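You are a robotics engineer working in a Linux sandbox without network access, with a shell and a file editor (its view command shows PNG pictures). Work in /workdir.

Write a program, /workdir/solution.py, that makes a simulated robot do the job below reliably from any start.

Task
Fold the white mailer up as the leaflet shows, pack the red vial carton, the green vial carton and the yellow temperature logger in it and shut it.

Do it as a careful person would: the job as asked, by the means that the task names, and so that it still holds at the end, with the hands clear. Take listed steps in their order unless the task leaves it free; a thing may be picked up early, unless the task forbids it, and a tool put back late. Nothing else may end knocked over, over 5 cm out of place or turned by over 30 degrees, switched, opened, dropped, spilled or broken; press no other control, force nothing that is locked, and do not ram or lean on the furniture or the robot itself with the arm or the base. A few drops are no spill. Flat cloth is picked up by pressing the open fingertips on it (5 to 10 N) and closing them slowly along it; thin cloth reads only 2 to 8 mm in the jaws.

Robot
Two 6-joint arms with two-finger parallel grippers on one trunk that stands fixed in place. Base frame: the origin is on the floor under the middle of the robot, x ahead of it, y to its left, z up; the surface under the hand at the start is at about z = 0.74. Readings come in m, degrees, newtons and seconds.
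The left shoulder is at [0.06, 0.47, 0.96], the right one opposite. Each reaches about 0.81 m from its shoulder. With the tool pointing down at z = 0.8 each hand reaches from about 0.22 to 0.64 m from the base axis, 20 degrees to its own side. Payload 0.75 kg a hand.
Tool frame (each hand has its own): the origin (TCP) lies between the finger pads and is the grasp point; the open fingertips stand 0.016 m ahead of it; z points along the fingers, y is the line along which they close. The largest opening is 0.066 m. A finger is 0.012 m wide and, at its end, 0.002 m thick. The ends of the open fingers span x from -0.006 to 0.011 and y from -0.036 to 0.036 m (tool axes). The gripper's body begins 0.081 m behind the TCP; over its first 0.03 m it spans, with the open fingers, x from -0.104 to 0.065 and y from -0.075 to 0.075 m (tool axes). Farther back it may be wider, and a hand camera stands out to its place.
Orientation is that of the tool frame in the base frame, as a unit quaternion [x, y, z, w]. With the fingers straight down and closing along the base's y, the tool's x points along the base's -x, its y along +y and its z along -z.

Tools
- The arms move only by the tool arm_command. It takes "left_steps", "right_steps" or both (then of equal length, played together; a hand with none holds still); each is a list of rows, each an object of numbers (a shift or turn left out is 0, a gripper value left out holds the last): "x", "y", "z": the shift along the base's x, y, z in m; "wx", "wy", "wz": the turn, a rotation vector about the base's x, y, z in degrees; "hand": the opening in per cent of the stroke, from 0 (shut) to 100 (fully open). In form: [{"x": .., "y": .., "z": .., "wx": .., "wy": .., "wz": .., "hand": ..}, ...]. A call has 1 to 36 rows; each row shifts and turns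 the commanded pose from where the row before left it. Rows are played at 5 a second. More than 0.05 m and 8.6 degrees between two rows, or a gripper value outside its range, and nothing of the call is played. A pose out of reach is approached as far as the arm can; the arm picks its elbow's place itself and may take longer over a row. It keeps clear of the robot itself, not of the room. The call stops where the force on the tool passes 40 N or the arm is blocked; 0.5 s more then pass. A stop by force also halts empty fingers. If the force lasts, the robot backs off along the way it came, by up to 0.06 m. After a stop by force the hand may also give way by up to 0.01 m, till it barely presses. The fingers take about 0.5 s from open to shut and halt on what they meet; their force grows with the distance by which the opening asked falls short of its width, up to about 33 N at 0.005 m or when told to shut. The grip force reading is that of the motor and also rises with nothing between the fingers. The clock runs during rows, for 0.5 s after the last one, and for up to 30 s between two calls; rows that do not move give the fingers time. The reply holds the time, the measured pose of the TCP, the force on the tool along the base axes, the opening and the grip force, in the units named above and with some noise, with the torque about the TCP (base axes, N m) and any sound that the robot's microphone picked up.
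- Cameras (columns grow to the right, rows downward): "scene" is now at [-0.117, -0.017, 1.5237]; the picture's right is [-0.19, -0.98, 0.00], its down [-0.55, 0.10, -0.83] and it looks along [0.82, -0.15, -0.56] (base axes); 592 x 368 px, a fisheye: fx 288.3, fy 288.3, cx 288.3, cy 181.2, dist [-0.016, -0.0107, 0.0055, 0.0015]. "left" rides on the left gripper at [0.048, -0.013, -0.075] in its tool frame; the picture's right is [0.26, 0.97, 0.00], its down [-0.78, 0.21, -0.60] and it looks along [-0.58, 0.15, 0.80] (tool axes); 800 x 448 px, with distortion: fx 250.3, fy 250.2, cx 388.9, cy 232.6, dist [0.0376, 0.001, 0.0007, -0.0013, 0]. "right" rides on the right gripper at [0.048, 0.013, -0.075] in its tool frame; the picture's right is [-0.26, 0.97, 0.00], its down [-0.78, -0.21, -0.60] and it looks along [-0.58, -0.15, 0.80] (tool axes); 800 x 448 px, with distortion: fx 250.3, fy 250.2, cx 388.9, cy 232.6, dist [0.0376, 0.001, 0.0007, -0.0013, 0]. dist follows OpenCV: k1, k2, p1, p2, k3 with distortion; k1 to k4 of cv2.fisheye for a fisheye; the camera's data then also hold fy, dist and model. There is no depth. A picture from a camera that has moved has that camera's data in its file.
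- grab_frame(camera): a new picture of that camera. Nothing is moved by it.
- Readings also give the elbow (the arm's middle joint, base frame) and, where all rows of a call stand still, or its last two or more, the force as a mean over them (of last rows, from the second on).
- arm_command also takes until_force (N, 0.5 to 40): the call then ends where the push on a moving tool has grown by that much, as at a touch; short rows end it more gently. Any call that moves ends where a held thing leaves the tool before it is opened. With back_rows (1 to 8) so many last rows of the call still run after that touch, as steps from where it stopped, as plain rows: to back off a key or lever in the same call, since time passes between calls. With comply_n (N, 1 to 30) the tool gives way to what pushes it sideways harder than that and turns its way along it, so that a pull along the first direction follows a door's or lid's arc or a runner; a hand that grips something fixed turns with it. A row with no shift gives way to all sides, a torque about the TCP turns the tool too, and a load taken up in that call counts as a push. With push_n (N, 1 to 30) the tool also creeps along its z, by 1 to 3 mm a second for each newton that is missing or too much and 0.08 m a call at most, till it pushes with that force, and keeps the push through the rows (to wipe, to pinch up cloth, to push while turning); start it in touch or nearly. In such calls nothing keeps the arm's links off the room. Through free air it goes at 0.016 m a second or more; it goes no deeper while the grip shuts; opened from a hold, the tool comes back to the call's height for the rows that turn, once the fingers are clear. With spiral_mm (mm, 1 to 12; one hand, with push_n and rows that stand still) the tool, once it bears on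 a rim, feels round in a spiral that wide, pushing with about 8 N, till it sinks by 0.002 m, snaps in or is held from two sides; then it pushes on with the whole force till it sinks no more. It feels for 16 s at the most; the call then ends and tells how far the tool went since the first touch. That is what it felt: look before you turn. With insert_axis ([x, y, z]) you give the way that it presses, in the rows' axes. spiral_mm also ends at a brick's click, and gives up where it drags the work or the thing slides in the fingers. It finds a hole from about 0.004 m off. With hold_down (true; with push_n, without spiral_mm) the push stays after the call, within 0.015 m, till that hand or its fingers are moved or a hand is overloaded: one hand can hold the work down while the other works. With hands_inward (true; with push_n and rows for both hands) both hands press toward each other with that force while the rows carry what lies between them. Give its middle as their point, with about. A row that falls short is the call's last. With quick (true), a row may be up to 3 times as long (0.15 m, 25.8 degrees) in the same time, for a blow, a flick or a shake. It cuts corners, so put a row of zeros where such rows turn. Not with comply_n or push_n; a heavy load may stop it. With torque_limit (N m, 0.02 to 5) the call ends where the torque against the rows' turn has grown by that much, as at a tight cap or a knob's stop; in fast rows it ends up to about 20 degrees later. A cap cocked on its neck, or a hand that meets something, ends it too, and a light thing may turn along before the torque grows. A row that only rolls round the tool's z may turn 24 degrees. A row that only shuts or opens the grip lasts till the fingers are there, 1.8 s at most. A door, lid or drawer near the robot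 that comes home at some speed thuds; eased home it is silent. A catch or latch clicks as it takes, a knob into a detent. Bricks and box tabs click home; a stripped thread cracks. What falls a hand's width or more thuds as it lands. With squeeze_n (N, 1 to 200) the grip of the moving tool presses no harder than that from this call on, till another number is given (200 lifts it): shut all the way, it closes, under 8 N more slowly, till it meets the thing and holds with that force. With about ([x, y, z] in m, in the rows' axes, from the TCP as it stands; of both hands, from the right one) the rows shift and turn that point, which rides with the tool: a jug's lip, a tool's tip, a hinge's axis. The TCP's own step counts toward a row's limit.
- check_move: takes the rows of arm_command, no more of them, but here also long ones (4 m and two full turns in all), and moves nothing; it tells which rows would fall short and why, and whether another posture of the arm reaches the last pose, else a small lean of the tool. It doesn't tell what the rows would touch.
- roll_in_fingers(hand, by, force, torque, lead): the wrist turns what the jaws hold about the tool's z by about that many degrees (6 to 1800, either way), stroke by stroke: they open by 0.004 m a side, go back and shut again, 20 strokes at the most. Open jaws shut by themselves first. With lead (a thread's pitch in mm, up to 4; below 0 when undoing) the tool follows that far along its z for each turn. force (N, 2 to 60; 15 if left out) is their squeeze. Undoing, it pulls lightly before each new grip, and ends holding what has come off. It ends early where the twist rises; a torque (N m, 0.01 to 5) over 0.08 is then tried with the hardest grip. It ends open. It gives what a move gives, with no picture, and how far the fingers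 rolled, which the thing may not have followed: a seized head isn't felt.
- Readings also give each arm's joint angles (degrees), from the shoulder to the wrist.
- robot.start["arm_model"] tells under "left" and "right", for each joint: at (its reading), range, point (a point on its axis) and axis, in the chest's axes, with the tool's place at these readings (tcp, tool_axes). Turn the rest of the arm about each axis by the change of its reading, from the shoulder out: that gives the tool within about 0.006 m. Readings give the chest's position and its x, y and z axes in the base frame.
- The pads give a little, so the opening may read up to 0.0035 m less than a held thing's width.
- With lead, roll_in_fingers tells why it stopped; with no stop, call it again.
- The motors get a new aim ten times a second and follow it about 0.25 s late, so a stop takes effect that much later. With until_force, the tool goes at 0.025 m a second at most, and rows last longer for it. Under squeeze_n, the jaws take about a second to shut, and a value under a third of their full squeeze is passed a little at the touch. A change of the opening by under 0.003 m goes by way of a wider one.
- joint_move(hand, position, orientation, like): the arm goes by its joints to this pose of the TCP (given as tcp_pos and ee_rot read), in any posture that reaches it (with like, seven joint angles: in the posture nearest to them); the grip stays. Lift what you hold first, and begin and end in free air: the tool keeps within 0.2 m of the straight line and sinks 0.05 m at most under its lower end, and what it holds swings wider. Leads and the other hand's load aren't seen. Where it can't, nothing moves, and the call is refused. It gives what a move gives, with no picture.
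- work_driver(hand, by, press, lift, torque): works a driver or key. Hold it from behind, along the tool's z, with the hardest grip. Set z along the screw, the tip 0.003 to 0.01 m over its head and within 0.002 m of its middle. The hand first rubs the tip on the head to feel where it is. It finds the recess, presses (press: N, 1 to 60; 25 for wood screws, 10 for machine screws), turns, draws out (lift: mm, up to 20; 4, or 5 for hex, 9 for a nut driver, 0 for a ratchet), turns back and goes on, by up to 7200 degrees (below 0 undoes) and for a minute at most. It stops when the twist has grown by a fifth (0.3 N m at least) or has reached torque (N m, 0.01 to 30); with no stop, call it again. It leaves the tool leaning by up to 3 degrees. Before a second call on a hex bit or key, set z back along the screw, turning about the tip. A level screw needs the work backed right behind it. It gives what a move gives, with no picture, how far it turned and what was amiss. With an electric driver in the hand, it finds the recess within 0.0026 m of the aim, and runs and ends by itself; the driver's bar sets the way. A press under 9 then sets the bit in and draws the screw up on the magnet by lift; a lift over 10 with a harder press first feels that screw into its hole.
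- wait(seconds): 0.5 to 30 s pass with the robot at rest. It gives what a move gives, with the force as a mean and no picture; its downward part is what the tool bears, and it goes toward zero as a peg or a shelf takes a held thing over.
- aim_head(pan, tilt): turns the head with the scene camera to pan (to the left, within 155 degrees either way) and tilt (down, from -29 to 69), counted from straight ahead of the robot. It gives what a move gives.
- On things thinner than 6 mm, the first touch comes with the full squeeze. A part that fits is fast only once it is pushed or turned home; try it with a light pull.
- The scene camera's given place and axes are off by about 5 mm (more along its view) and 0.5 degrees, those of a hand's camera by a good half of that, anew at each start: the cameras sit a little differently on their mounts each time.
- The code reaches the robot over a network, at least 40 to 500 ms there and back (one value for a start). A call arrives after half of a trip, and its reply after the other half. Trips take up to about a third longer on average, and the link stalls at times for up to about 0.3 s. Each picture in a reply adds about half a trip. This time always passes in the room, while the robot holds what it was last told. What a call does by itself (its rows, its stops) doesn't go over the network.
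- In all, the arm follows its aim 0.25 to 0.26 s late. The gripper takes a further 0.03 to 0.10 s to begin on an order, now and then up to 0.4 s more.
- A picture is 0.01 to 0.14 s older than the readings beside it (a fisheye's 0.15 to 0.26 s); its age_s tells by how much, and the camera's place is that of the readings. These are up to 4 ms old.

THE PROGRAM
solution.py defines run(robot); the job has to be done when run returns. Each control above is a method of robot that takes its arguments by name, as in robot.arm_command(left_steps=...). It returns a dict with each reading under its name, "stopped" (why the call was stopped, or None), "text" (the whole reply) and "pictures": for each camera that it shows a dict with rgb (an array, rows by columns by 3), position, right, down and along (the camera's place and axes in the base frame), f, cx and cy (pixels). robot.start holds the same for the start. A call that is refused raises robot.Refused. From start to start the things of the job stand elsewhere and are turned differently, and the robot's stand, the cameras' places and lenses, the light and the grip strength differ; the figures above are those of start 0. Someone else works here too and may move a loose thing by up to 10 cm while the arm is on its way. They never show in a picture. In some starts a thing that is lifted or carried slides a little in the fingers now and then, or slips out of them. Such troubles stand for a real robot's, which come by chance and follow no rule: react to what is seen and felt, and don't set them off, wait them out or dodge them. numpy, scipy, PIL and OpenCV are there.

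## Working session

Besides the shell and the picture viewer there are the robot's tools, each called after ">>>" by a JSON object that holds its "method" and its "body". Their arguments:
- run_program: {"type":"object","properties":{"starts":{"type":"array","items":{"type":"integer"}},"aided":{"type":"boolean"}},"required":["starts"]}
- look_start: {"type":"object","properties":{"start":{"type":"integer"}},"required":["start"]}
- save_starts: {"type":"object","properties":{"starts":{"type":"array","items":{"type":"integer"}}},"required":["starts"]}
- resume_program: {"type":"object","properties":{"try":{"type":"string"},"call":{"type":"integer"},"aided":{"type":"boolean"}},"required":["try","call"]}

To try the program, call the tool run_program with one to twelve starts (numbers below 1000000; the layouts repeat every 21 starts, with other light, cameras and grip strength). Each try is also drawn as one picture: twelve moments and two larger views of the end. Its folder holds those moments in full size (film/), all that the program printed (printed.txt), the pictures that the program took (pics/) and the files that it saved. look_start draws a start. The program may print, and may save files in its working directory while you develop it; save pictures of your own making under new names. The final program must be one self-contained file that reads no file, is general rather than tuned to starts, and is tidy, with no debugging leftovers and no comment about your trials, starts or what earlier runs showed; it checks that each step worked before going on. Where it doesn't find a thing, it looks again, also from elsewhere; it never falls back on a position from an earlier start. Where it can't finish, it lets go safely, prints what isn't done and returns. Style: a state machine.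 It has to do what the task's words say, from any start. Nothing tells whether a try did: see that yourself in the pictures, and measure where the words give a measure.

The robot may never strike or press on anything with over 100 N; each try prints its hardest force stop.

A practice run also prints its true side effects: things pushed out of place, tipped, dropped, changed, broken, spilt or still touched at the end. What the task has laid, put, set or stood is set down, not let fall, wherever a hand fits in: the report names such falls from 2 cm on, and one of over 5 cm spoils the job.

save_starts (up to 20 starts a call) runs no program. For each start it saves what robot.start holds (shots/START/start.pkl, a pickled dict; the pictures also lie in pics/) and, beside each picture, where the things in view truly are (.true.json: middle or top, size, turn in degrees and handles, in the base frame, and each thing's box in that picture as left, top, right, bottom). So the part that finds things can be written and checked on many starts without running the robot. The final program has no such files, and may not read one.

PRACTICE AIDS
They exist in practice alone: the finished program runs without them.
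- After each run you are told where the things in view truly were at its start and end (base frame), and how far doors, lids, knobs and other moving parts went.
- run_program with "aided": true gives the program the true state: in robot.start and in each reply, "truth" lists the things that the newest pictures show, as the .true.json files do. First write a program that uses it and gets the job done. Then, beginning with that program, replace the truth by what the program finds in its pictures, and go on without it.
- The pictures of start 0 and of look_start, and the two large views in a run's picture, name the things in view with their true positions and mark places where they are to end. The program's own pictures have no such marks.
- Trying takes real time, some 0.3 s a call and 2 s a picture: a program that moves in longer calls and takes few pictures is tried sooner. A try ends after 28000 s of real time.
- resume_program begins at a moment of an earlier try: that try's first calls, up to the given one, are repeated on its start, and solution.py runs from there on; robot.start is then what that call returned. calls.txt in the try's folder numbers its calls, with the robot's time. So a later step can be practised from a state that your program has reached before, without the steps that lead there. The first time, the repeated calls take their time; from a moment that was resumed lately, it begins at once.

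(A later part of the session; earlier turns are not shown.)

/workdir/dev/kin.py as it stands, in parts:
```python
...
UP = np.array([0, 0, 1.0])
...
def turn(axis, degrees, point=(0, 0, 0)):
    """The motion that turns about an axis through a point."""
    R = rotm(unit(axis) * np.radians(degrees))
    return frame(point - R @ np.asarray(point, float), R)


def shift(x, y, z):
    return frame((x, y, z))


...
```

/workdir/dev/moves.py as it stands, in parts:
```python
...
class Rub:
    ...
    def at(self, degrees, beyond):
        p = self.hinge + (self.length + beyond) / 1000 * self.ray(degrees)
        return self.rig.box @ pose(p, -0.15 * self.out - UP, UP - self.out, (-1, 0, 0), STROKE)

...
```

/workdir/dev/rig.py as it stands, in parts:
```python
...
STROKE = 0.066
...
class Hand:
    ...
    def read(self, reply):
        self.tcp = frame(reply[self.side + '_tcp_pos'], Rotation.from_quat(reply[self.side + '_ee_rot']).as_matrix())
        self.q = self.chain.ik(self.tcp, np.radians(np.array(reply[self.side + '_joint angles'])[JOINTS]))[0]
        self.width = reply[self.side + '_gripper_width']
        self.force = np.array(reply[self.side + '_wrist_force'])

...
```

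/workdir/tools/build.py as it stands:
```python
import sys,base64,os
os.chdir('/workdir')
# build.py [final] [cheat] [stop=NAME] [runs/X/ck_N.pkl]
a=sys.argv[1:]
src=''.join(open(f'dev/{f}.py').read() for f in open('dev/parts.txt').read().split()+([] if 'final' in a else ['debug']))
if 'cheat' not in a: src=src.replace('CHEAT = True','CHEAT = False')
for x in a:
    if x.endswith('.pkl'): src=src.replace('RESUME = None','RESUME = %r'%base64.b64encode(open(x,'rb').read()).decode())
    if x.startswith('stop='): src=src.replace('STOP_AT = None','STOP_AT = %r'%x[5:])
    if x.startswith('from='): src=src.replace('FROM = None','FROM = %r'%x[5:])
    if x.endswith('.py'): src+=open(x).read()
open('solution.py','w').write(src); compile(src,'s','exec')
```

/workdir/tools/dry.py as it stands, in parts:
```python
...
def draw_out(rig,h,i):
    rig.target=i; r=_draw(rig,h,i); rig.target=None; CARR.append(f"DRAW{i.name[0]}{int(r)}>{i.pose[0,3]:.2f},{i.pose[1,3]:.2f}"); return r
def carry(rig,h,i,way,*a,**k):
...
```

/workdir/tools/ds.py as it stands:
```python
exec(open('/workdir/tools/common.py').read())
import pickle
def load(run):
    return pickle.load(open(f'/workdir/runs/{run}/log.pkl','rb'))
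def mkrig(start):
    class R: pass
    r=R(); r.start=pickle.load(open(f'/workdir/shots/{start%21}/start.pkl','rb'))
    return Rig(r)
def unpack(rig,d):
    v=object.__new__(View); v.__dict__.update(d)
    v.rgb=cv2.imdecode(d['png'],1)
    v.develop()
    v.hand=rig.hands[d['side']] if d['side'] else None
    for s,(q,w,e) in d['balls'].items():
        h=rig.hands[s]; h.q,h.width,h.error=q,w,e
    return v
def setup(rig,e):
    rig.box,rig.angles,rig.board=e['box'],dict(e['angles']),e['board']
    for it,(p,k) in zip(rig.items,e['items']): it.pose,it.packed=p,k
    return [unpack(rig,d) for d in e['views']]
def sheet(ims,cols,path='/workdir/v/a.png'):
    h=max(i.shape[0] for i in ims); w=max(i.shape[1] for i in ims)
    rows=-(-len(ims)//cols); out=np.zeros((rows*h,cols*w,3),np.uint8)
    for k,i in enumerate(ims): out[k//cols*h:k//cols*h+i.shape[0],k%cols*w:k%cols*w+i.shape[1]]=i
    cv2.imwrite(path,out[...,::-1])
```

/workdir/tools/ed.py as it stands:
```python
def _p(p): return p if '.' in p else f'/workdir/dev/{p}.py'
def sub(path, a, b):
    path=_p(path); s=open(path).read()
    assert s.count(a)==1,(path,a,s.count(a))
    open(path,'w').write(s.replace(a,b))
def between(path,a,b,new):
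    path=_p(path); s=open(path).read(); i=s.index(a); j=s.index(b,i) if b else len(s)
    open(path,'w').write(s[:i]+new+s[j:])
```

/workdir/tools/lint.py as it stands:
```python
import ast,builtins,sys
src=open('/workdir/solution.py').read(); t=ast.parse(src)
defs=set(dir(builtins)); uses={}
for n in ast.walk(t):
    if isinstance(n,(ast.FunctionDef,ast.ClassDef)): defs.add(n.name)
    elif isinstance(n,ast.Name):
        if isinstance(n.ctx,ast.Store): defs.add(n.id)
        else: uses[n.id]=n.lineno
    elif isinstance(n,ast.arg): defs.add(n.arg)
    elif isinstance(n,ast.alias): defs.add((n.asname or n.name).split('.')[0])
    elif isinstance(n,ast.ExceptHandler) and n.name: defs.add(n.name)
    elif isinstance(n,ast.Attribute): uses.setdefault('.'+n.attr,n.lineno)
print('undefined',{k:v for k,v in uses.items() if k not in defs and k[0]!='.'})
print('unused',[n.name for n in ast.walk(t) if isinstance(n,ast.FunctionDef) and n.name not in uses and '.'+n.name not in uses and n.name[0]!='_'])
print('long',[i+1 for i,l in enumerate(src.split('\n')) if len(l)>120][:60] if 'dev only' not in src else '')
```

```bash
cd /workdir; sed -i 's/{int(r)}//' tools/dry.py; python3 - <<'EOF'
exec(open('/workdir/tools/ed.py').read())
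between('moves', "        at = lambda off, roll: (turn(UP, face)", "        return [at(0.007, 20)", '''        def at(off, roll):
            finger = turn(UP, face) @ shift(0.007 - width / 2, side * (length / 2 + off), 0)
            return finger @ turn((1, 0, 0), -side * roll, height / 2 * UP) @ shift(0, -side * STROKE / 2, 0) @ leaning

''')
EOF
python3 tools/build.py final && python3 tools/lint.py; python3 tools/build.py; (timeout 900 python3 tools/dry.py 6,7,8,9,10,11,12,13,14,15,16,17,18,19,20 0.04 > /tmp/d1.txt 2>&1 &)
```

```text
undefined {}
unused []
long []
```

>>> {"method": "run_program", "body": {"starts": [117,118,119,120,121,122,123,124,125,126,127,128], "aided": true}}

```text
start 117: the program ran to its end; ended at 1453 s after 897 calls; force stops 0; side effects: none; picture: runs/124_start117/film.png
truly, at the start (base frame, m): white mailer middle [0.337, -0.13, 0.741], turned -111.0 degrees; red vial carton middle [0.317, 0.309, 0.756], turned -113.0 degrees; white mailer inside top [0.341, -0.131, 0.743], turned -111.0 degrees; green vial carton middle [0.39, 0.252, 0.756], turned -59.0 degrees; yellow temperature logger middle [0.396, -0.426, 0.749], turned -123.0 degrees; white mailer left inner wall middle [0.407, 0.051, 0.741], turned to 0.0 degrees (shut 90.0, open 0.0); white mailer left wall top middle [0.394, 0.019, 0.741], turned to 0.0 degrees (shut 90.0, open 0.0); white mailer left front ear middle [0.299, 0.007, 0.741], turned to -0.0 degrees (shut 90.0, open 0.0); white mailer back wall middle [0.417, -0.161, 0.741], turned to -0.0 degrees (shut 90.0, open 0.0); white mailer left outer wall middle [0.382, -0.013, 0.741], turned to -0.0 degrees (shut 90.0, open 0.0); white mailer right back ear middle [0.375,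 -0.266, 0.741], turned to 0.0 degrees (shut 90.0, open 0.0); white mailer right outer wall middle [0.292, -0.247, 0.741], turned to -0.0 degrees (shut 90.0, open 0.0); white mailer lid middle [0.495, -0.191, 0.741], turned to -0.0 degrees (shut 90.0, open 0.0); white mailer right lid wing middle [0.458, -0.289, 0.741], turned to 0.0 degrees (shut 90.0, open 0.0); white mailer right wall top middle [0.28, -0.279, 0.741], turned to 0.0 degrees (shut 90.0, open 0.0); white mailer left back ear middle [0.456, -0.054, 0.741], turned to 0.0 degrees (shut 90.0, open 0.0)
truly, at the end (base frame, m): white mailer left wall top middle [0.359, 0.076, 0.804], turned to 91.8 degrees (shut 90.0, open 0.0); white mailer right wall top middle [0.352, -0.104, 0.805], turned to 81.7 degrees (shut 90.0, open 0.0); white mailer left outer wall middle [0.359, 0.08, 0.773], turned to 89.5 degrees (shut 90.0, open 0.0); white mailer left front ear middle [0.327, 0.077, 0.773], turned to 89.4 degrees (shut 90.0, open 0.0); white mailer left inner wall middle [0.359, 0.072, 0.773], turned to 87.5 degrees (shut 90.0, open 0.0); white mailer left lid wing middle [0.365, 0.067, 0.779], turned to 91.4 degrees (shut 90.0, open 0.0); white mailer right outer wall middle [0.352, -0.107, 0.773], turned to 89.6 degrees (shut 90.0, open 0.0); white mailer right inner wall middle [0.352, -0.1, 0.775], turned to 97.6 degrees (shut 90.0, open 0.0); white mailer right lid wing middle [0.358, -0.096, 0.779], turned to 90.7 degrees (shut 90.0, open 0.0); white mailer right front ear middle [0.32, -0.103, 0.773], turned to 89.5 degrees (shut 90.0, open 0.0); white mailer lid middle [0.361, -0.014, 0.802], turned to 95.7 degrees (shut 90.0, open 0.0); white mailer tuck flap middle [0.307, -0.012, 0.772],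 turned to 83.3 degrees (shut 90.0, open 0.0); white mailer front wall middle [0.3, -0.012, 0.773], turned to 86.8 degrees (shut 90.0, open 0.0); white mailer back wall middle [0.411, -0.016, 0.773], turned to 86.8 degrees (shut 90.0, open 0.0)
truly, parts that move: white mailer left inner wall turns from 90 (shut) to 0 (open) degrees: 0 at the start, -0.1 to 110.1 on the way, 87.5 at the end; white mailer left wall top turns from 90 (shut) to 0 (open) degrees: 0 at the start, -0.1 to 98.5 on the way, 91.8 at the end; white mailer left front ear turns from 90 (shut) to 0 (open) degrees: -0 at the start, -78.5 to 172 on the way, 89.4 at the end; white mailer back wall turns from 90 (shut) to 0 (open) degrees: -0 at the start, -0 to 161.6 on the way, 86.8 at the end; white mailer left outer wall turns from 90 (shut) to 0 (open) degrees: -0 at the start, -0.1 to 90.4 on the way, 89.5 at the end; white mailer right back ear turns from 90 (shut) to 0 (open) degrees: 0 at the start, -72.5 to 172 on the way, 89.5 at the end; white mailer right outer wall turns from 90 (shut) to 0 (open) degrees: -0 at the start, -3.3 to 90.4 on the way, 89.6 at the end; white mailer lid turns from 90 (shut) to 0 (open) degrees: -0 at the start, -95.4 to 95.7 on the way, 95.7 at the end
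right wing: the right wing panel stands at 11 degrees
@645 END shut 897 Linner=88 Ltop=92 Lfe=89 back=87 Louter=90 Rbe=90 Router=90 lid=96 Rwing=91 Rtop=82 Lbe=89 front=87 Rfe=90 Rinner=98 tuck=83 Lwing=91 cpu 49

start 118: the program ran to its end; ended at 1263 s after 851 calls; force stops 0; side effects: none; picture: runs/124_start118/film.png
truly, at the start (base frame, m): white mailer middle [0.321, -0.063, 0.741], turned -103.0 degrees; red vial carton middle [0.243, 0.276, 0.756], turned -67.0 degrees; white mailer inside top [0.325, -0.064, 0.743], turned -103.0 degrees; green vial carton middle [0.414, 0.269, 0.756], turned -79.0 degrees; yellow temperature logger middle [0.452, -0.422, 0.749], turned -62.0 degrees; white mailer right back ear middle [0.379, -0.192, 0.741], turned to 0.0 degrees (shut 90.0, open 0.0); white mailer right outer wall middle [0.294, -0.185, 0.741], turned to -0.0 degrees (shut 90.0, open 0.0); white mailer right wall top middle [0.287, -0.219, 0.741], turned to 0.0 degrees (shut 90.0, open 0.0); white mailer right lid wing middle [0.464, -0.202, 0.741], turned to 0.0 degrees (shut 90.0, open 0.0); white mailer right inner wall middle [0.279, -0.252, 0.741], turned to 0.0 degrees (shut 90.0, open 0.0); white mailer back wall middle [0.405, -0.082, 0.741], turned to -0.0 degrees (shut 90.0, open 0.0); white mailer lid middle [0.487, -0.1, 0.741], turned to -0.0 degrees (shut 90.0, open 0.0); white mailer right front ear middle [0.215, -0.156, 0.741], turned to -0.0 degrees (shut 90.0, open 0.0); white mailer left inner wall middle [0.364, 0.127, 0.741], turned to 0.0 degrees (shut 90.0, open 0.0); white mailer left wall top middle [0.356, 0.093, 0.741], turned to 0.0 degrees (shut 90.0, open 0.0); white mailer left outer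 wall middle [0.349, 0.059, 0.741], turned to -0.0 degrees (shut 90.0, open 0.0)
truly, at the end (base frame, m): white mailer left wall top middle [0.377, 0.071, 0.804], turned to 92.2 degrees (shut 90.0, open 0.0); white mailer right wall top middle [0.366, -0.109, 0.805], turned to 82.7 degrees (shut 90.0, open 0.0); white mailer left outer wall middle [0.377, 0.075, 0.773], turned to 89.6 degrees (shut 90.0, open 0.0); white mailer left lid wing middle [0.38, 0.063, 0.779], turned to 90.6 degrees (shut 90.0, open 0.0); white mailer left inner wall middle [0.377, 0.068, 0.773], turned to 87.2 degrees (shut 90.0, open 0.0); white mailer right outer wall middle [0.366, -0.112, 0.773], turned to 89.6 degrees (shut 90.0, open 0.0); white mailer right inner wall middle [0.366, -0.105, 0.774], turned to 96.6 degrees (shut 90.0, open 0.0); white mailer lid middle [0.374, -0.019, 0.802], turned to 93.2 degrees (shut 90.0, open 0.0); white mailer front wall middle [0.318, -0.015, 0.773], turned to 90.0 degrees (shut 90.0, open 0.0); white mailer back wall middle [0.426, -0.022, 0.773], turned to 89.4 degrees (shut 90.0, open 0.0)
truly, parts that move: white mailer right back ear turns from 90 (shut) to 0 (open) degrees: 0 at the start, -77.2 to 172 on the way, 89.5 at the end; white mailer right outer wall turns from 90 (shut) to 0 (open) degrees: -0 at the start, -1.4 to 90.4 on the way, 89.6 at the end; white mailer right wall top turns from 90 (shut) to 0 (open) degrees: 0 at the start, -0.2 to 98.1 on the way, 82.7 at the end; white mailer right lid wing turns from 90 (shut) to 0 (open) degrees: 0 at the start, 0 to 172 on the way, 90.2 at the end; white mailer right inner wall turns from 90 (shut) to 0 (open) degrees: 0 at the start, 0 to 109.8 on the way, 96.6 at the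 end; white mailer back wall turns from 90 (shut) to 0 (open) degrees: -0 at the start, -0.1 to 162.5 on the way, 89.4 at the end; white mailer lid turns from 90 (shut) to 0 (open) degrees: -0 at the start, -95.4 to 93.2 on the way, 93.2 at the end; white mailer right front ear turns from 90 (shut) to 0 (open) degrees: -0 at the start, -77.5 to 172 on the way, 89.5 at the end
END shut 851 Rbe=90 Router=90 Rtop=83 Rwing=90 Rinner=97 back=89 lid=93 Rfe=90 Linner=87 Ltop=92 Louter=90 front=90 tuck=88 Lbe=90 Lfe=90 Lwing=91 cpu 46

start 119: the program ran to its end; ended at 1102 s after 861 calls; force stops 0; side effects: none; picture: runs/124_start119/film.png
truly, at the start (base frame, m): white mailer middle [0.231, -0.055, 0.741], turned -93.0 degrees; red vial carton middle [0.315, 0.301, 0.756], turned -111.0 degrees; white mailer inside top [0.235, -0.056, 0.743], turned -93.0 degrees; green vial carton middle [0.424, 0.254, 0.756], turned -67.0 degrees; yellow temperature logger middle [0.279, -0.465, 0.749], turned -76.0 degrees; white mailer right lid wing middle [0.394, -0.17, 0.741], turned to 0.0 degrees (shut 90.0, open 0.0); white mailer right back ear middle [0.308, -0.174, 0.741], turned to 0.0 degrees (shut 90.0, open 0.0); white mailer lid middle [0.4, -0.065, 0.741], turned to -0.0 degrees (shut 90.0, open 0.0); white mailer left back ear middle [0.321, 0.053, 0.741], turned to 0.0 degrees (shut 90.0, open 0.0); white mailer back wall middle [0.316, -0.06, 0.741], turned to -0.0 degrees (shut 90.0, open 0.0); white mailer left lid wing middle [0.406, 0.04, 0.741], turned to 0.0 degrees (shut 90.0, open 0.0); white mailer left wall top middle [0.24, 0.104, 0.741], turned to 0.0 degrees (shut 90.0, open 0.0); white mailer left inner wall middle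 [0.242, 0.138, 0.741], turned to 0.0 degrees (shut 90.0, open 0.0); white mailer left outer wall middle [0.238, 0.069, 0.741], turned to -0.0 degrees (shut 90.0, open 0.0); white mailer tuck flap middle [0.48, -0.07, 0.741], turned to -0.0 degrees (shut 90.0, open 0.0); white mailer right outer wall middle [0.224, -0.18, 0.741], turned to -0.0 degrees (shut 90.0, open 0.0)
truly, at the end (base frame, m): white mailer left wall top middle [0.36, 0.069, 0.804], turned to 93.3 degrees (shut 90.0, open 0.0); white mailer left outer wall middle [0.36, 0.073, 0.773], turned to 89.6 degrees (shut 90.0, open 0.0); white mailer right wall top middle [0.36, -0.111, 0.805], turned to 80.3 degrees (shut 90.0, open 0.0); white mailer left lid wing middle [0.364, 0.061, 0.779], turned to 89.8 degrees (shut 90.0, open 0.0); white mailer left inner wall middle [0.36, 0.065, 0.773], turned to 86.0 degrees (shut 90.0, open 0.0); white mailer right outer wall middle [0.36, -0.114, 0.773], turned to 89.6 degrees (shut 90.0, open 0.0); white mailer right inner wall middle [0.36, -0.107, 0.775], turned to 98.9 degrees (shut 90.0, open 0.0); white mailer lid middle [0.363, -0.021, 0.802], turned to 93.8 degrees (shut 90.0, open 0.0); white mailer back wall middle [0.415, -0.021, 0.773], turned to 88.7 degrees (shut 90.0, open 0.0); white mailer front wall middle [0.306, -0.021, 0.773], turned to 90.2 degrees (shut 90.0, open 0.0); leaflet middle [0.716, -0.143, 0.873], turned -90.0 degrees
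truly, parts that move: white mailer right lid wing turns from 90 (shut) to 0 (open) degrees: 0 at the start, -1.8 to 172 on the way, 89.4 at the end; white mailer right back ear turns from 90 (shut) to 0 (open) degrees: 0 at the start, -72.3 to 172 on the way, 89.5 at the end; white mailer lid turns from 90 (shut) to 0 (open) degrees: -0 at the start, -94.6 to 93.8 on the way, 93.8 at the end; white mailer left back ear turns from 90 (shut) to 0 (open) degrees: 0 at the start, -72.3 to 172 on the way, 89.5 at the end; white mailer back wall turns from 90 (shut) to 0 (open) degrees: -0 at the start, -0 to 161.2 on the way, 88.7 at the end; white mailer left lid wing turns from 90 (shut) to 0 (open) degrees: 0 at the start, -13.7 to 172 on the way, 89.8 at the end; white mailer left wall top turns from 90 (shut) to 0 (open) degrees: 0 at the start, 0 to 98 on the way, 93.3 at the end; white mailer left inner wall turns from 90 (shut) to 0 (open) degrees: 0 at the start, -0.1 to 109 on the way, 86 at the end
back wall: the red vial carton is not held properly
@54 END shut 861 Rwing=89 Rbe=90 lid=94 Lbe=90 back=89 Lwing=90 Ltop=93 Linner=86 Louter=90 tuck=86 Router=90 Rinner=99 Lfe=90 front=90 Rtop=80 Rfe=90 cpu 50

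start 120: the program ran to its end; ended at 1248 s after 864 calls; force stops 0; side effects: none; picture: runs/124_start120/film.png
truly, at the start (base frame, m): white mailer middle [0.288, 0.046, 0.741], turned -80.0 degrees; red vial carton middle [0.399, 0.263, 0.756], turned -54.0 degrees; white mailer inside top [0.292, 0.047, 0.743], turned -80.0 degrees; green vial carton middle [0.567, 0.224, 0.756], turned -52.0 degrees; yellow temperature logger middle [0.337, -0.411, 0.749], turned -123.0 degrees; white mailer left lid wing middle [0.437, 0.179, 0.741], turned to 0.0 degrees (shut 90.0, open 0.0); white mailer right wall top middle [0.315, -0.112, 0.741], turned to 0.0 degrees (shut 90.0, open 0.0); white mailer right inner wall middle [0.321, -0.145, 0.741], turned to 0.0 degrees (shut 90.0, open 0.0); white mailer right outer wall middle [0.309, -0.077, 0.741], turned to -0.0 degrees (shut 90.0, open 0.0); white mailer left back ear middle [0.351, 0.172, 0.741], turned to 0.0 degrees (shut 90.0, open 0.0); white mailer right back ear middle [0.39, -0.052, 0.741], turned to 0.0 degrees (shut 90.0, open 0.0); white mailer right front ear middle [0.224, -0.081, 0.741], turned to -0.0 degrees (shut 90.0, open 0.0); white mailer left inner wall middle [0.254, 0.237, 0.741], turned to 0.0 degrees (shut 90.0, open 0.0); white mailer left wall top middle [0.26, 0.203, 0.741], turned to 0.0 degrees (shut 90.0, open 0.0); white mailer lid middle [0.455, 0.075, 0.741], turned to -0.0 degrees (shut 90.0, open 0.0); white mailer tuck flap middle [0.534, 0.089, 0.741], turned to -0.0 degrees (shut 90.0, open 0.0)
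truly, at the end (base frame, m): white mailer left wall top middle [0.371, 0.082, 0.804], turned to 93.1 degrees (shut 90.0, open 0.0); white mailer left outer wall middle [0.371, 0.085, 0.773], turned to 89.6 degrees (shut 90.0, open 0.0); white mailer right wall top middle [0.364, -0.099, 0.805], turned to 81.2 degrees (shut 90.0, open 0.0); white mailer left lid wing middle [0.374, 0.073, 0.779], turned to 90.2 degrees (shut 90.0, open 0.0); white mailer left inner wall middle [0.371, 0.078, 0.773], turned to 86.3 degrees (shut 90.0, open 0.0); white mailer right outer wall middle [0.364, -0.102, 0.773], turned to 89.6 degrees (shut 90.0, open 0.0); white mailer right inner wall middle [0.365, -0.095, 0.775], turned to 98.0 degrees (shut 90.0, open 0.0); white mailer lid middle [0.37, -0.009, 0.802], turned to 93.2 degrees (shut 90.0, open 0.0); white mailer front wall middle [0.314, -0.007, 0.773], turned to 90.6 degrees (shut 90.0, open 0.0); white mailer back wall middle [0.422, -0.01, 0.773], turned to 89.4 degrees (shut 90.0, open 0.0); leaflet middle [0.752, -0.127, 0.873], turned -93.0 degrees
truly, parts that move: white mailer left lid wing turns from 90 (shut) to 0 (open) degrees: 0 at the start, -11 to 172 on the way, 90.2 at the end; white mailer right wall top turns from 90 (shut) to 0 (open) degrees: 0 at the start, -0.2 to 98 on the way, 81.2 at the end; white mailer right inner wall turns from 90 (shut) to 0 (open) degrees: 0 at the start, 0 to 110 on the way, 98 at the end; white mailer right outer wall turns from 90 (shut) to 0 (open) degrees: -0 at the start, -1.7 to 90.4 on the way, 89.6 at the end; white mailer left back ear turns from 90 (shut) to 0 (open) degrees: 0 at the start, -77.4 to 172 on the way, 89.5 at the end; white mailer right back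 ear turns from 90 (shut) to 0 (open) degrees: 0 at the start, -77.4 to 172 on the way, 89.5 at the end; white mailer right front ear turns from 90 (shut) to 0 (open) degrees: -0 at the start, -78.2 to 172 on the way, 89.5 at the end; white mailer left inner wall turns from 90 (shut) to 0 (open) degrees: 0 at the start, -0.1 to 110.7 on the way, 86.3 at the end
END shut 864 Lwing=90 Rtop=81 Rinner=98 Router=90 Lbe=90 Rbe=90 Rfe=90 Linner=86 Ltop=93 lid=93 tuck=86 Rwing=90 back=89 Louter=90 front=91 Lfe=90 cpu 46

start 121: the program ran to its end; ended at 1160 s after 870 calls; force stops 0; side effects: none; picture: runs/124_start121/film.png
truly, at the start (base frame, m): white mailer middle [0.321, -0.103, 0.741], turned -108.0 degrees; red vial carton middle [0.245, 0.258, 0.756], turned -95.0 degrees; white mailer inside top [0.325, -0.104, 0.743], turned -108.0 degrees; green vial carton middle [0.493, 0.272, 0.756], turned -64.0 degrees; yellow temperature logger middle [0.253, -0.377, 0.749], turned -103.0 degrees; white mailer right back ear middle [0.367, -0.237, 0.741], turned to 0.0 degrees (shut 90.0, open 0.0); white mailer right lid wing middle [0.451, -0.255, 0.741], turned to 0.0 degrees (shut 90.0, open 0.0); white mailer back wall middle [0.403, -0.129, 0.741], turned to -0.0 degrees (shut 90.0, open 0.0); white mailer lid middle [0.483, -0.154, 0.741], turned to -0.0 degrees (shut 90.0, open 0.0); white mailer right outer wall middle [0.283, -0.222, 0.741], turned to -0.0 degrees (shut 90.0, open 0.0); white mailer right wall top middle [0.273, -0.255, 0.741], turned to 0.0 degrees (shut 90.0, open 0.0); white mailer left inner wall middle [0.38, 0.082, 0.741], turned to 0.0 degrees (shut 90.0, open 0.0); white mailer left wall top middle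 [0.37, 0.05, 0.741], turned to 0.0 degrees (shut 90.0, open 0.0); white mailer right inner wall middle [0.262, -0.288, 0.741], turned to 0.0 degrees (shut 90.0, open 0.0); white mailer left outer wall middle [0.359, 0.016, 0.741], turned to -0.0 degrees (shut 90.0, open 0.0); white mailer tuck flap middle [0.559, -0.179, 0.741], turned to -0.0 degrees (shut 90.0, open 0.0)
truly, at the end (base frame, m): white mailer left wall top middle [0.373, 0.073, 0.804], turned to 93.0 degrees (shut 90.0, open 0.0); white mailer right wall top middle [0.369, -0.108, 0.805], turned to 80.8 degrees (shut 90.0, open 0.0); white mailer left outer wall middle [0.373, 0.076, 0.773], turned to 89.6 degrees (shut 90.0, open 0.0); white mailer left lid wing middle [0.375, 0.064, 0.779], turned to 90.3 degrees (shut 90.0, open 0.0); white mailer left inner wall middle [0.373, 0.069, 0.773], turned to 86.4 degrees (shut 90.0, open 0.0); white mailer right outer wall middle [0.369, -0.111, 0.773], turned to 89.6 degrees (shut 90.0, open 0.0); white mailer right inner wall middle [0.369, -0.104, 0.775], turned to 98.4 degrees (shut 90.0, open 0.0); white mailer lid middle [0.372, -0.018, 0.802], turned to 92.4 degrees (shut 90.0, open 0.0); white mailer front wall middle [0.317, -0.016, 0.773], turned to 90.3 degrees (shut 90.0, open 0.0); white mailer back wall middle [0.425, -0.019, 0.773], turned to 90.1 degrees (shut 90.0, open 0.0); leaflet middle [0.733, -0.141, 0.873], turned -93.0 degrees
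truly, parts that move: white mailer right back ear turns from 90 (shut) to 0 (open) degrees: 0 at the start, -75.2 to 172 on the way, 89.5 at the end; white mailer right lid wing turns from 90 (shut) to 0 (open) degrees: 0 at the start, -6.6 to 172 on the way, 90 at the end; white mailer back wall turns from 90 (shut) to 0 (open) degrees: -0 at the start, -0 to 161.9 on the way, 90.1 at the end; white mailer lid turns from 90 (shut) to 0 (open) degrees: -0 at the start, -89.5 to 92.5 on the way, 92.4 at the end; white mailer right outer wall turns from 90 (shut) to 0 (open) degrees: -0 at the start, -3.9 to 90.4 on the way, 89.6 at the end; white mailer right wall top turns from 90 (shut) to 0 (open) degrees: 0 at the start, -0.2 to 98.1 on the way, 80.8 at the end; white mailer left inner wall turns from 90 (shut) to 0 (open) degrees: 0 at the start, -0.1 to 109.6 on the way, 86.4 at the end; white mailer left wall top turns from 90 (shut) to 0 (open) degrees: 0 at the start, -0.1 to 98.7 on the way, 93 at the end
END shut 870 Rbe=90 Rwing=90 back=90 lid=92 Router=90 Rtop=81 Linner=86 Ltop=93 Rinner=98 Louter=90 tuck=87 Lbe=90 Lwing=90 Rfe=90 Lfe=90 front=90 cpu 46

start 122: the program ran to its end; ended at 1159 s after 846 calls; force stops 0; side effects: none; picture: runs/124_start122/film.png
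truly, at the start (base frame, m): white mailer middle [0.295, -0.045, 0.741], turned -114.0 degrees; red vial carton middle [0.297, 0.248, 0.756], turned -98.0 degrees; white mailer inside top [0.298, -0.047, 0.743], turned -114.0 degrees; green vial carton middle [0.38, 0.285, 0.756], turned -124.0 degrees; yellow temperature logger middle [0.306, -0.326, 0.749], turned -63.0 degrees; white mailer back wall middle [0.373, -0.079, 0.741], turned to -0.0 degrees (shut 90.0, open 0.0); white mailer right back ear middle [0.326, -0.183, 0.741], turned to 0.0 degrees (shut 90.0, open 0.0); white mailer right outer wall middle [0.245, -0.16, 0.741], turned to -0.0 degrees (shut 90.0, open 0.0); white mailer left inner wall middle [0.372, 0.133, 0.741], turned to 0.0 degrees (shut 90.0, open 0.0); white mailer lid middle [0.45, -0.113, 0.741], turned to -0.0 degrees (shut 90.0, open 0.0); white mailer right lid wing middle [0.408, -0.209, 0.741], turned to 0.0 degrees (shut 90.0, open 0.0); white mailer left wall top middle [0.358, 0.101, 0.741], turned to 0.0 degrees (shut 90.0, open 0.0); white mailer right wall top middle [0.231, -0.192, 0.741], turned to 0.0 degrees (shut 90.0, open 0.0); white mailer front wall middle [0.216, -0.011, 0.741], turned to 0.0 degrees (shut 90.0, open 0.0); white mailer left back ear middle [0.417, 0.026, 0.741], turned to 0.0 degrees (shut 90.0, open 0.0); white mailer left outer wall middle [0.344, 0.069, 0.741], turned to -0.0 degrees (shut 90.0, open 0.0)
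truly, at the end (base frame, m): white mailer left wall top middle [0.377, 0.074, 0.804], turned to 93.0 degrees (shut 90.0, open 0.0); white mailer left outer wall middle [0.377, 0.078, 0.773], turned to 89.6 degrees (shut 90.0, open 0.0); white mailer right wall top middle [0.374, -0.106, 0.805], turned to 80.2 degrees (shut 90.0, open 0.0); white mailer left lid wing middle [0.38, 0.066, 0.779], turned to 90.1 degrees (shut 90.0, open 0.0); white mailer left inner wall middle [0.377, 0.071, 0.773], turned to 86.3 degrees (shut 90.0, open 0.0); white mailer right outer wall middle [0.374, -0.109, 0.773], turned to 89.6 degrees (shut 90.0, open 0.0); white mailer right inner wall middle [0.374, -0.102, 0.775], turned to 99.0 degrees (shut 90.0, open 0.0); white mailer lid middle [0.378, -0.016, 0.802], turned to 93.2 degrees (shut 90.0, open 0.0); white mailer front wall middle [0.321, -0.015, 0.773], turned to 89.0 degrees (shut 90.0, open 0.0); white mailer back wall middle [0.43, -0.017, 0.773], turned to 89.3 degrees (shut 90.0, open 0.0)
truly, parts that move: white mailer back wall turns from 90 (shut) to 0 (open) degrees: -0 at the start, -0 to 162.4 on the way, 89.3 at the end; white mailer right back ear turns from 90 (shut) to 0 (open) degrees: 0 at the start, -76.6 to 172 on the way, 89.5 at the end; white mailer right outer wall turns from 90 (shut) to 0 (open) degrees: -0 at the start, -2 to 90.4 on the way, 89.6 at the end; white mailer left inner wall turns from 90 (shut) to 0 (open) degrees: 0 at the start, -0.1 to 110.9 on the way, 86.3 at the end; white mailer lid turns from 90 (shut) to 0 (open) degrees: -0 at the start, -89.5 to 93.2 on the way, 93.2 at the end; white mailer right lid wing turns from 90 (shut) to 0 (open) degrees: 0 at the start,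 -1.2 to 172 on the way, 90.4 at the end; white mailer left wall top turns from 90 (shut) to 0 (open) degrees: 0 at the start, -0.2 to 98.3 on the way, 93 at the end; white mailer right wall top turns from 90 (shut) to 0 (open) degrees: 0 at the start, -0.3 to 98.5 on the way, 80.2 at the end
END shut 846 back=89 Rbe=90 Router=90 Linner=86 lid=93 Rwing=90 Ltop=93 Rtop=80 front=89 Lbe=90 Louter=90 Rinner=99 Lwing=90 Lfe=90 Rfe=90 tuck=87 cpu 45

start 123: the program ran to its end; ended at 1414 s after 882 calls; force stops 0; side effects: none; picture: runs/124_start123/film.png
truly, at the start (base frame, m): white mailer middle [0.273, -0.002, 0.741], turned -81.0 degrees; red vial carton middle [0.236, 0.288, 0.756], turned -62.0 degrees; white mailer inside top [0.277, -0.001, 0.743], turned -81.0 degrees; green vial carton middle [0.353, 0.308, 0.756], turned -100.0 degrees; yellow temperature logger middle [0.265, -0.378, 0.749], turned -57.0 degrees; white mailer right outer wall middle [0.292, -0.125, 0.741], turned to -0.0 degrees (shut 90.0, open 0.0); white mailer right wall top middle [0.298, -0.16, 0.741], turned to 0.0 degrees (shut 90.0, open 0.0); white mailer right back ear middle [0.374, -0.101, 0.741], turned to 0.0 degrees (shut 90.0, open 0.0); white mailer right inner wall middle [0.303, -0.194, 0.741], turned to 0.0 degrees (shut 90.0, open 0.0); white mailer left inner wall middle [0.242, 0.19, 0.741], turned to 0.0 degrees (shut 90.0, open 0.0); white mailer left back ear middle [0.338, 0.124, 0.741], turned to 0.0 degrees (shut 90.0, open 0.0); white mailer right front ear middle [0.207, -0.127, 0.741], turned to -0.0 degrees (shut 90.0, open 0.0); white mailer left wall top middle [0.247, 0.156, 0.741], turned to 0.0 degrees (shut 90.0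, open 0.0); white mailer right lid wing middle [0.457, -0.079, 0.741], turned to 0.0 degrees (shut 90.0, open 0.0); white mailer left lid wing middle [0.423, 0.129, 0.741], turned to 0.0 degrees (shut 90.0, open 0.0); white mailer back wall middle [0.357, 0.012, 0.741], turned to -0.0 degrees (shut 90.0, open 0.0)
truly, at the end (base frame, m): white mailer left wall top middle [0.385, 0.078, 0.804], turned to 93.6 degrees (shut 90.0, open 0.0); white mailer left outer wall middle [0.385, 0.081, 0.773], turned to 89.6 degrees (shut 90.0, open 0.0); white mailer left lid wing middle [0.387, 0.069, 0.779], turned to 91.4 degrees (shut 90.0, open 0.0); white mailer left inner wall middle [0.385, 0.074, 0.773], turned to 85.7 degrees (shut 90.0, open 0.0); white mailer right wall top middle [0.38, -0.103, 0.805], turned to 83.1 degrees (shut 90.0, open 0.0); white mailer right outer wall middle [0.38, -0.106, 0.773], turned to 89.6 degrees (shut 90.0, open 0.0); white mailer right inner wall middle [0.381, -0.099, 0.774], turned to 96.2 degrees (shut 90.0, open 0.0); white mailer right lid wing middle [0.383, -0.094, 0.779], turned to 91.2 degrees (shut 90.0, open 0.0); white mailer lid middle [0.384, -0.013, 0.802], turned to 92.1 degrees (shut 90.0, open 0.0); white mailer front wall middle [0.328, -0.011, 0.773], turned to 89.4 degrees (shut 90.0, open 0.0); white mailer back wall middle [0.436, -0.014, 0.773], turned to 90.4 degrees (shut 90.0, open 0.0)
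truly, parts that move: white mailer right outer wall turns from 90 (shut) to 0 (open) degrees: -0 at the start, -1.6 to 90.5 on the way, 89.6 at the end; white mailer right wall top turns from 90 (shut) to 0 (open) degrees: 0 at the start, -0.1 to 98.1 on the way, 83.1 at the end; white mailer right back ear turns from 90 (shut) to 0 (open) degrees: 0 at the start, -78.7 to 172 on the way, 89.5 at the end; white mailer right inner wall turns from 90 (shut) to 0 (open) degrees: 0 at the start, 0 to 108.7 on the way, 96.2 at the end; white mailer left inner wall turns from 90 (shut) to 0 (open) degrees: 0 at the start, -0.1 to 110.3 on the way, 85.7 at the end; white mailer left back ear turns from 90 (shut) to 0 (open) degrees: 0 at the start, -78.7 to 172 on the way, 89.5 at the end; white mailer right front ear turns from 90 (shut) to 0 (open) degrees: -0 at the start, -78.6 to 172 on the way, 89.5 at the end; white mailer left wall top turns from 90 (shut) to 0 (open) degrees: 0 at the start, -0.1 to 98.2 on the way, 93.6 at the end
END shut 882 Router=90 Rtop=83 Rbe=90 Rinner=96 Linner=86 Lbe=90 Rfe=90 Ltop=94 Rwing=91 Lwing=91 back=90 front=89 lid=92 tuck=87 Louter=90 Lfe=90 cpu 45

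start 124: the program ran to its end; ended at 1114 s after 848 calls; force stops 0; side effects: none; picture: runs/124_start124/film.png
truly, at the start (base frame, m): white mailer middle [0.335, -0.015, 0.741], turned -64.0 degrees; red vial carton middle [0.356, 0.294, 0.756], turned -100.0 degrees; white mailer inside top [0.339, -0.013, 0.743], turned -64.0 degrees; green vial carton middle [0.424, 0.247, 0.756], turned -62.0 degrees; yellow temperature logger middle [0.423, -0.41, 0.749], turned -58.0 degrees; white mailer right front ear middle [0.308, -0.154, 0.741], turned to -0.0 degrees (shut 90.0, open 0.0); white mailer right outer wall middle [0.389, -0.127, 0.741], turned to -0.0 degrees (shut 90.0, open 0.0); white mailer right wall top middle [0.404, -0.159, 0.741], turned to 0.0 degrees (shut 90.0, open 0.0); white mailer left back ear middle [0.362, 0.124, 0.741], turned to 0.0 degrees (shut 90.0, open 0.0); white mailer right inner wall middle [0.419, -0.19, 0.741], turned to 0.0 degrees (shut 90.0, open 0.0); white mailer left outer wall middle [0.281, 0.098, 0.741], turned to -0.0 degrees (shut 90.0, open 0.0); white mailer left wall top middle [0.266, 0.129, 0.741], turned to 0.0 degrees (shut 90.0, open 0.0); white mailer front wall middle [0.258, -0.052, 0.741], turned to 0.0 degrees (shut 90.0, open 0.0); white mailer left inner wall middle [0.251, 0.16, 0.741], turned to 0.0 degrees (shut 90.0, open 0.0); white mailer left lid wing middle [0.442, 0.154, 0.741], turned to 0.0 degrees (shut 90.0, open 0.0); white mailer right back ear middle [0.46, -0.081, 0.741], turned to 0.0 degrees (shut 90.0, open 0.0)
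truly, at the end (base frame, m): white mailer left wall top middle [0.383, 0.08, 0.804], turned to 93.2 degrees (shut 90.0, open 0.0); white mailer left outer wall middle [0.383, 0.083, 0.773], turned to 89.6 degrees (shut 90.0, open 0.0); white mailer left lid wing middle [0.384, 0.072, 0.779], turned to 89.6 degrees (shut 90.0, open 0.0); white mailer left inner wall middle [0.383, 0.076, 0.773], turned to 86.1 degrees (shut 90.0, open 0.0); white mailer right wall top middle [0.372, -0.1, 0.805], turned to 83.4 degrees (shut 90.0, open 0.0); white mailer right outer wall middle [0.372, -0.103, 0.773], turned to 89.6 degrees (shut 90.0, open 0.0); white mailer right inner wall middle [0.372, -0.096, 0.774], turned to 95.9 degrees (shut 90.0, open 0.0); white mailer lid middle [0.378, -0.01, 0.802], turned to 92.1 degrees (shut 90.0, open 0.0); white mailer front wall middle [0.323, -0.007, 0.773], turned to 89.9 degrees (shut 90.0, open 0.0); white mailer back wall middle [0.431, -0.013, 0.773], turned to 90.4 degrees (shut 90.0, open 0.0)
truly, parts that move: white mailer right front ear turns from 90 (shut) to 0 (open) degrees: -0 at the start, -78.2 to 172 on the way, 89.5 at the end; white mailer right outer wall turns from 90 (shut) to 0 (open) degrees: -0 at the start, -3.8 to 90.4 on the way, 89.6 at the end; white mailer right wall top turns from 90 (shut) to 0 (open) degrees: 0 at the start, -0.3 to 98 on the way, 83.4 at the end; white mailer left back ear turns from 90 (shut) to 0 (open) degrees: 0 at the start, -76.1 to 172 on the way, 89.5 at the end; white mailer right inner wall turns from 90 (shut) to 0 (open) degrees: 0 at the start, 0 to 111 on the way, 95.9 at the end; white mailer left outer wall turns from 90 (shut) to 0 (open) degrees: -0 at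 the start, -0.1 to 90.4 on the way, 89.6 at the end; white mailer left wall top turns from 90 (shut) to 0 (open) degrees: 0 at the start, -0.1 to 99 on the way, 93.2 at the end; white mailer front wall turns from 90 (shut) to 0 (open) degrees: 0 at the start, 0 to 163.2 on the way, 89.9 at the end
END shut 848 Rfe=90 Router=90 Rtop=83 Lbe=90 Rinner=96 Louter=90 Ltop=93 front=90 Linner=86 Lwing=90 Rbe=90 back=90 lid=92 Lfe=90 tuck=88 Rwing=89 cpu 45

start 125: the program ran to its end; ended at 1119 s after 872 calls; force stops 0; side effects: none; picture: runs/124_start125/film.png
truly, at the start (base frame, m): white mailer middle [0.279, -0.088, 0.741], turned -56.0 degrees; red vial carton middle [0.24, 0.24, 0.756], turned -61.0 degrees; white mailer inside top [0.282, -0.086, 0.743], turned -56.0 degrees; green vial carton middle [0.397, 0.252, 0.756], turned -93.0 degrees; yellow temperature logger middle [0.439, -0.444, 0.749], turned -76.0 degrees; white mailer right outer wall middle [0.349, -0.192, 0.741], turned to -0.0 degrees (shut 90.0, open 0.0); white mailer right wall top middle [0.368, -0.221, 0.741], turned to 0.0 degrees (shut 90.0, open 0.0); white mailer right inner wall middle [0.388, -0.249, 0.741], turned to 0.0 degrees (shut 90.0, open 0.0); white mailer right back ear middle [0.412, -0.135, 0.741], turned to 0.0 degrees (shut 90.0, open 0.0); white mailer right front ear middle [0.273, -0.229, 0.741], turned to -0.0 degrees (shut 90.0, open 0.0); white mailer back wall middle [0.35, -0.04, 0.741], turned to -0.0 degrees (shut 90.0, open 0.0); white mailer right lid wing middle [0.478, -0.08, 0.741], turned to 0.0 degrees (shut 90.0, open 0.0); white mailer left lid wing middle [0.36, 0.094, 0.741], turned to 0.0 degrees (shut 90.0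, open 0.0); white mailer front wall middle [0.208, -0.136, 0.741], turned to 0.0 degrees (shut 90.0, open 0.0); white mailer left back ear middle [0.285, 0.053, 0.741], turned to 0.0 degrees (shut 90.0, open 0.0); white mailer lid middle [0.419, 0.007, 0.741], turned to -0.0 degrees (shut 90.0, open 0.0)
truly, at the end (base frame, m): white mailer left wall top middle [0.369, 0.08, 0.804], turned to 93.8 degrees (shut 90.0, open 0.0); white mailer right wall top middle [0.363, -0.1, 0.805], turned to 82.9 degrees (shut 90.0, open 0.0); white mailer left outer wall middle [0.369, 0.084, 0.773], turned to 89.6 degrees (shut 90.0, open 0.0); white mailer left lid wing middle [0.371, 0.072, 0.779], turned to 89.8 degrees (shut 90.0, open 0.0); white mailer left inner wall middle [0.369, 0.076, 0.773], turned to 85.6 degrees (shut 90.0, open 0.0); white mailer right outer wall middle [0.363, -0.103, 0.773], turned to 89.6 degrees (shut 90.0, open 0.0); white mailer right inner wall middle [0.363, -0.096, 0.774], turned to 96.4 degrees (shut 90.0, open 0.0); white mailer lid middle [0.368, -0.01, 0.802], turned to 93.0 degrees (shut 90.0, open 0.0); white mailer front wall middle [0.311, -0.008, 0.773], turned to 88.3 degrees (shut 90.0, open 0.0); white mailer back wall middle [0.42, -0.012, 0.773], turned to 89.5 degrees (shut 90.0, open 0.0)
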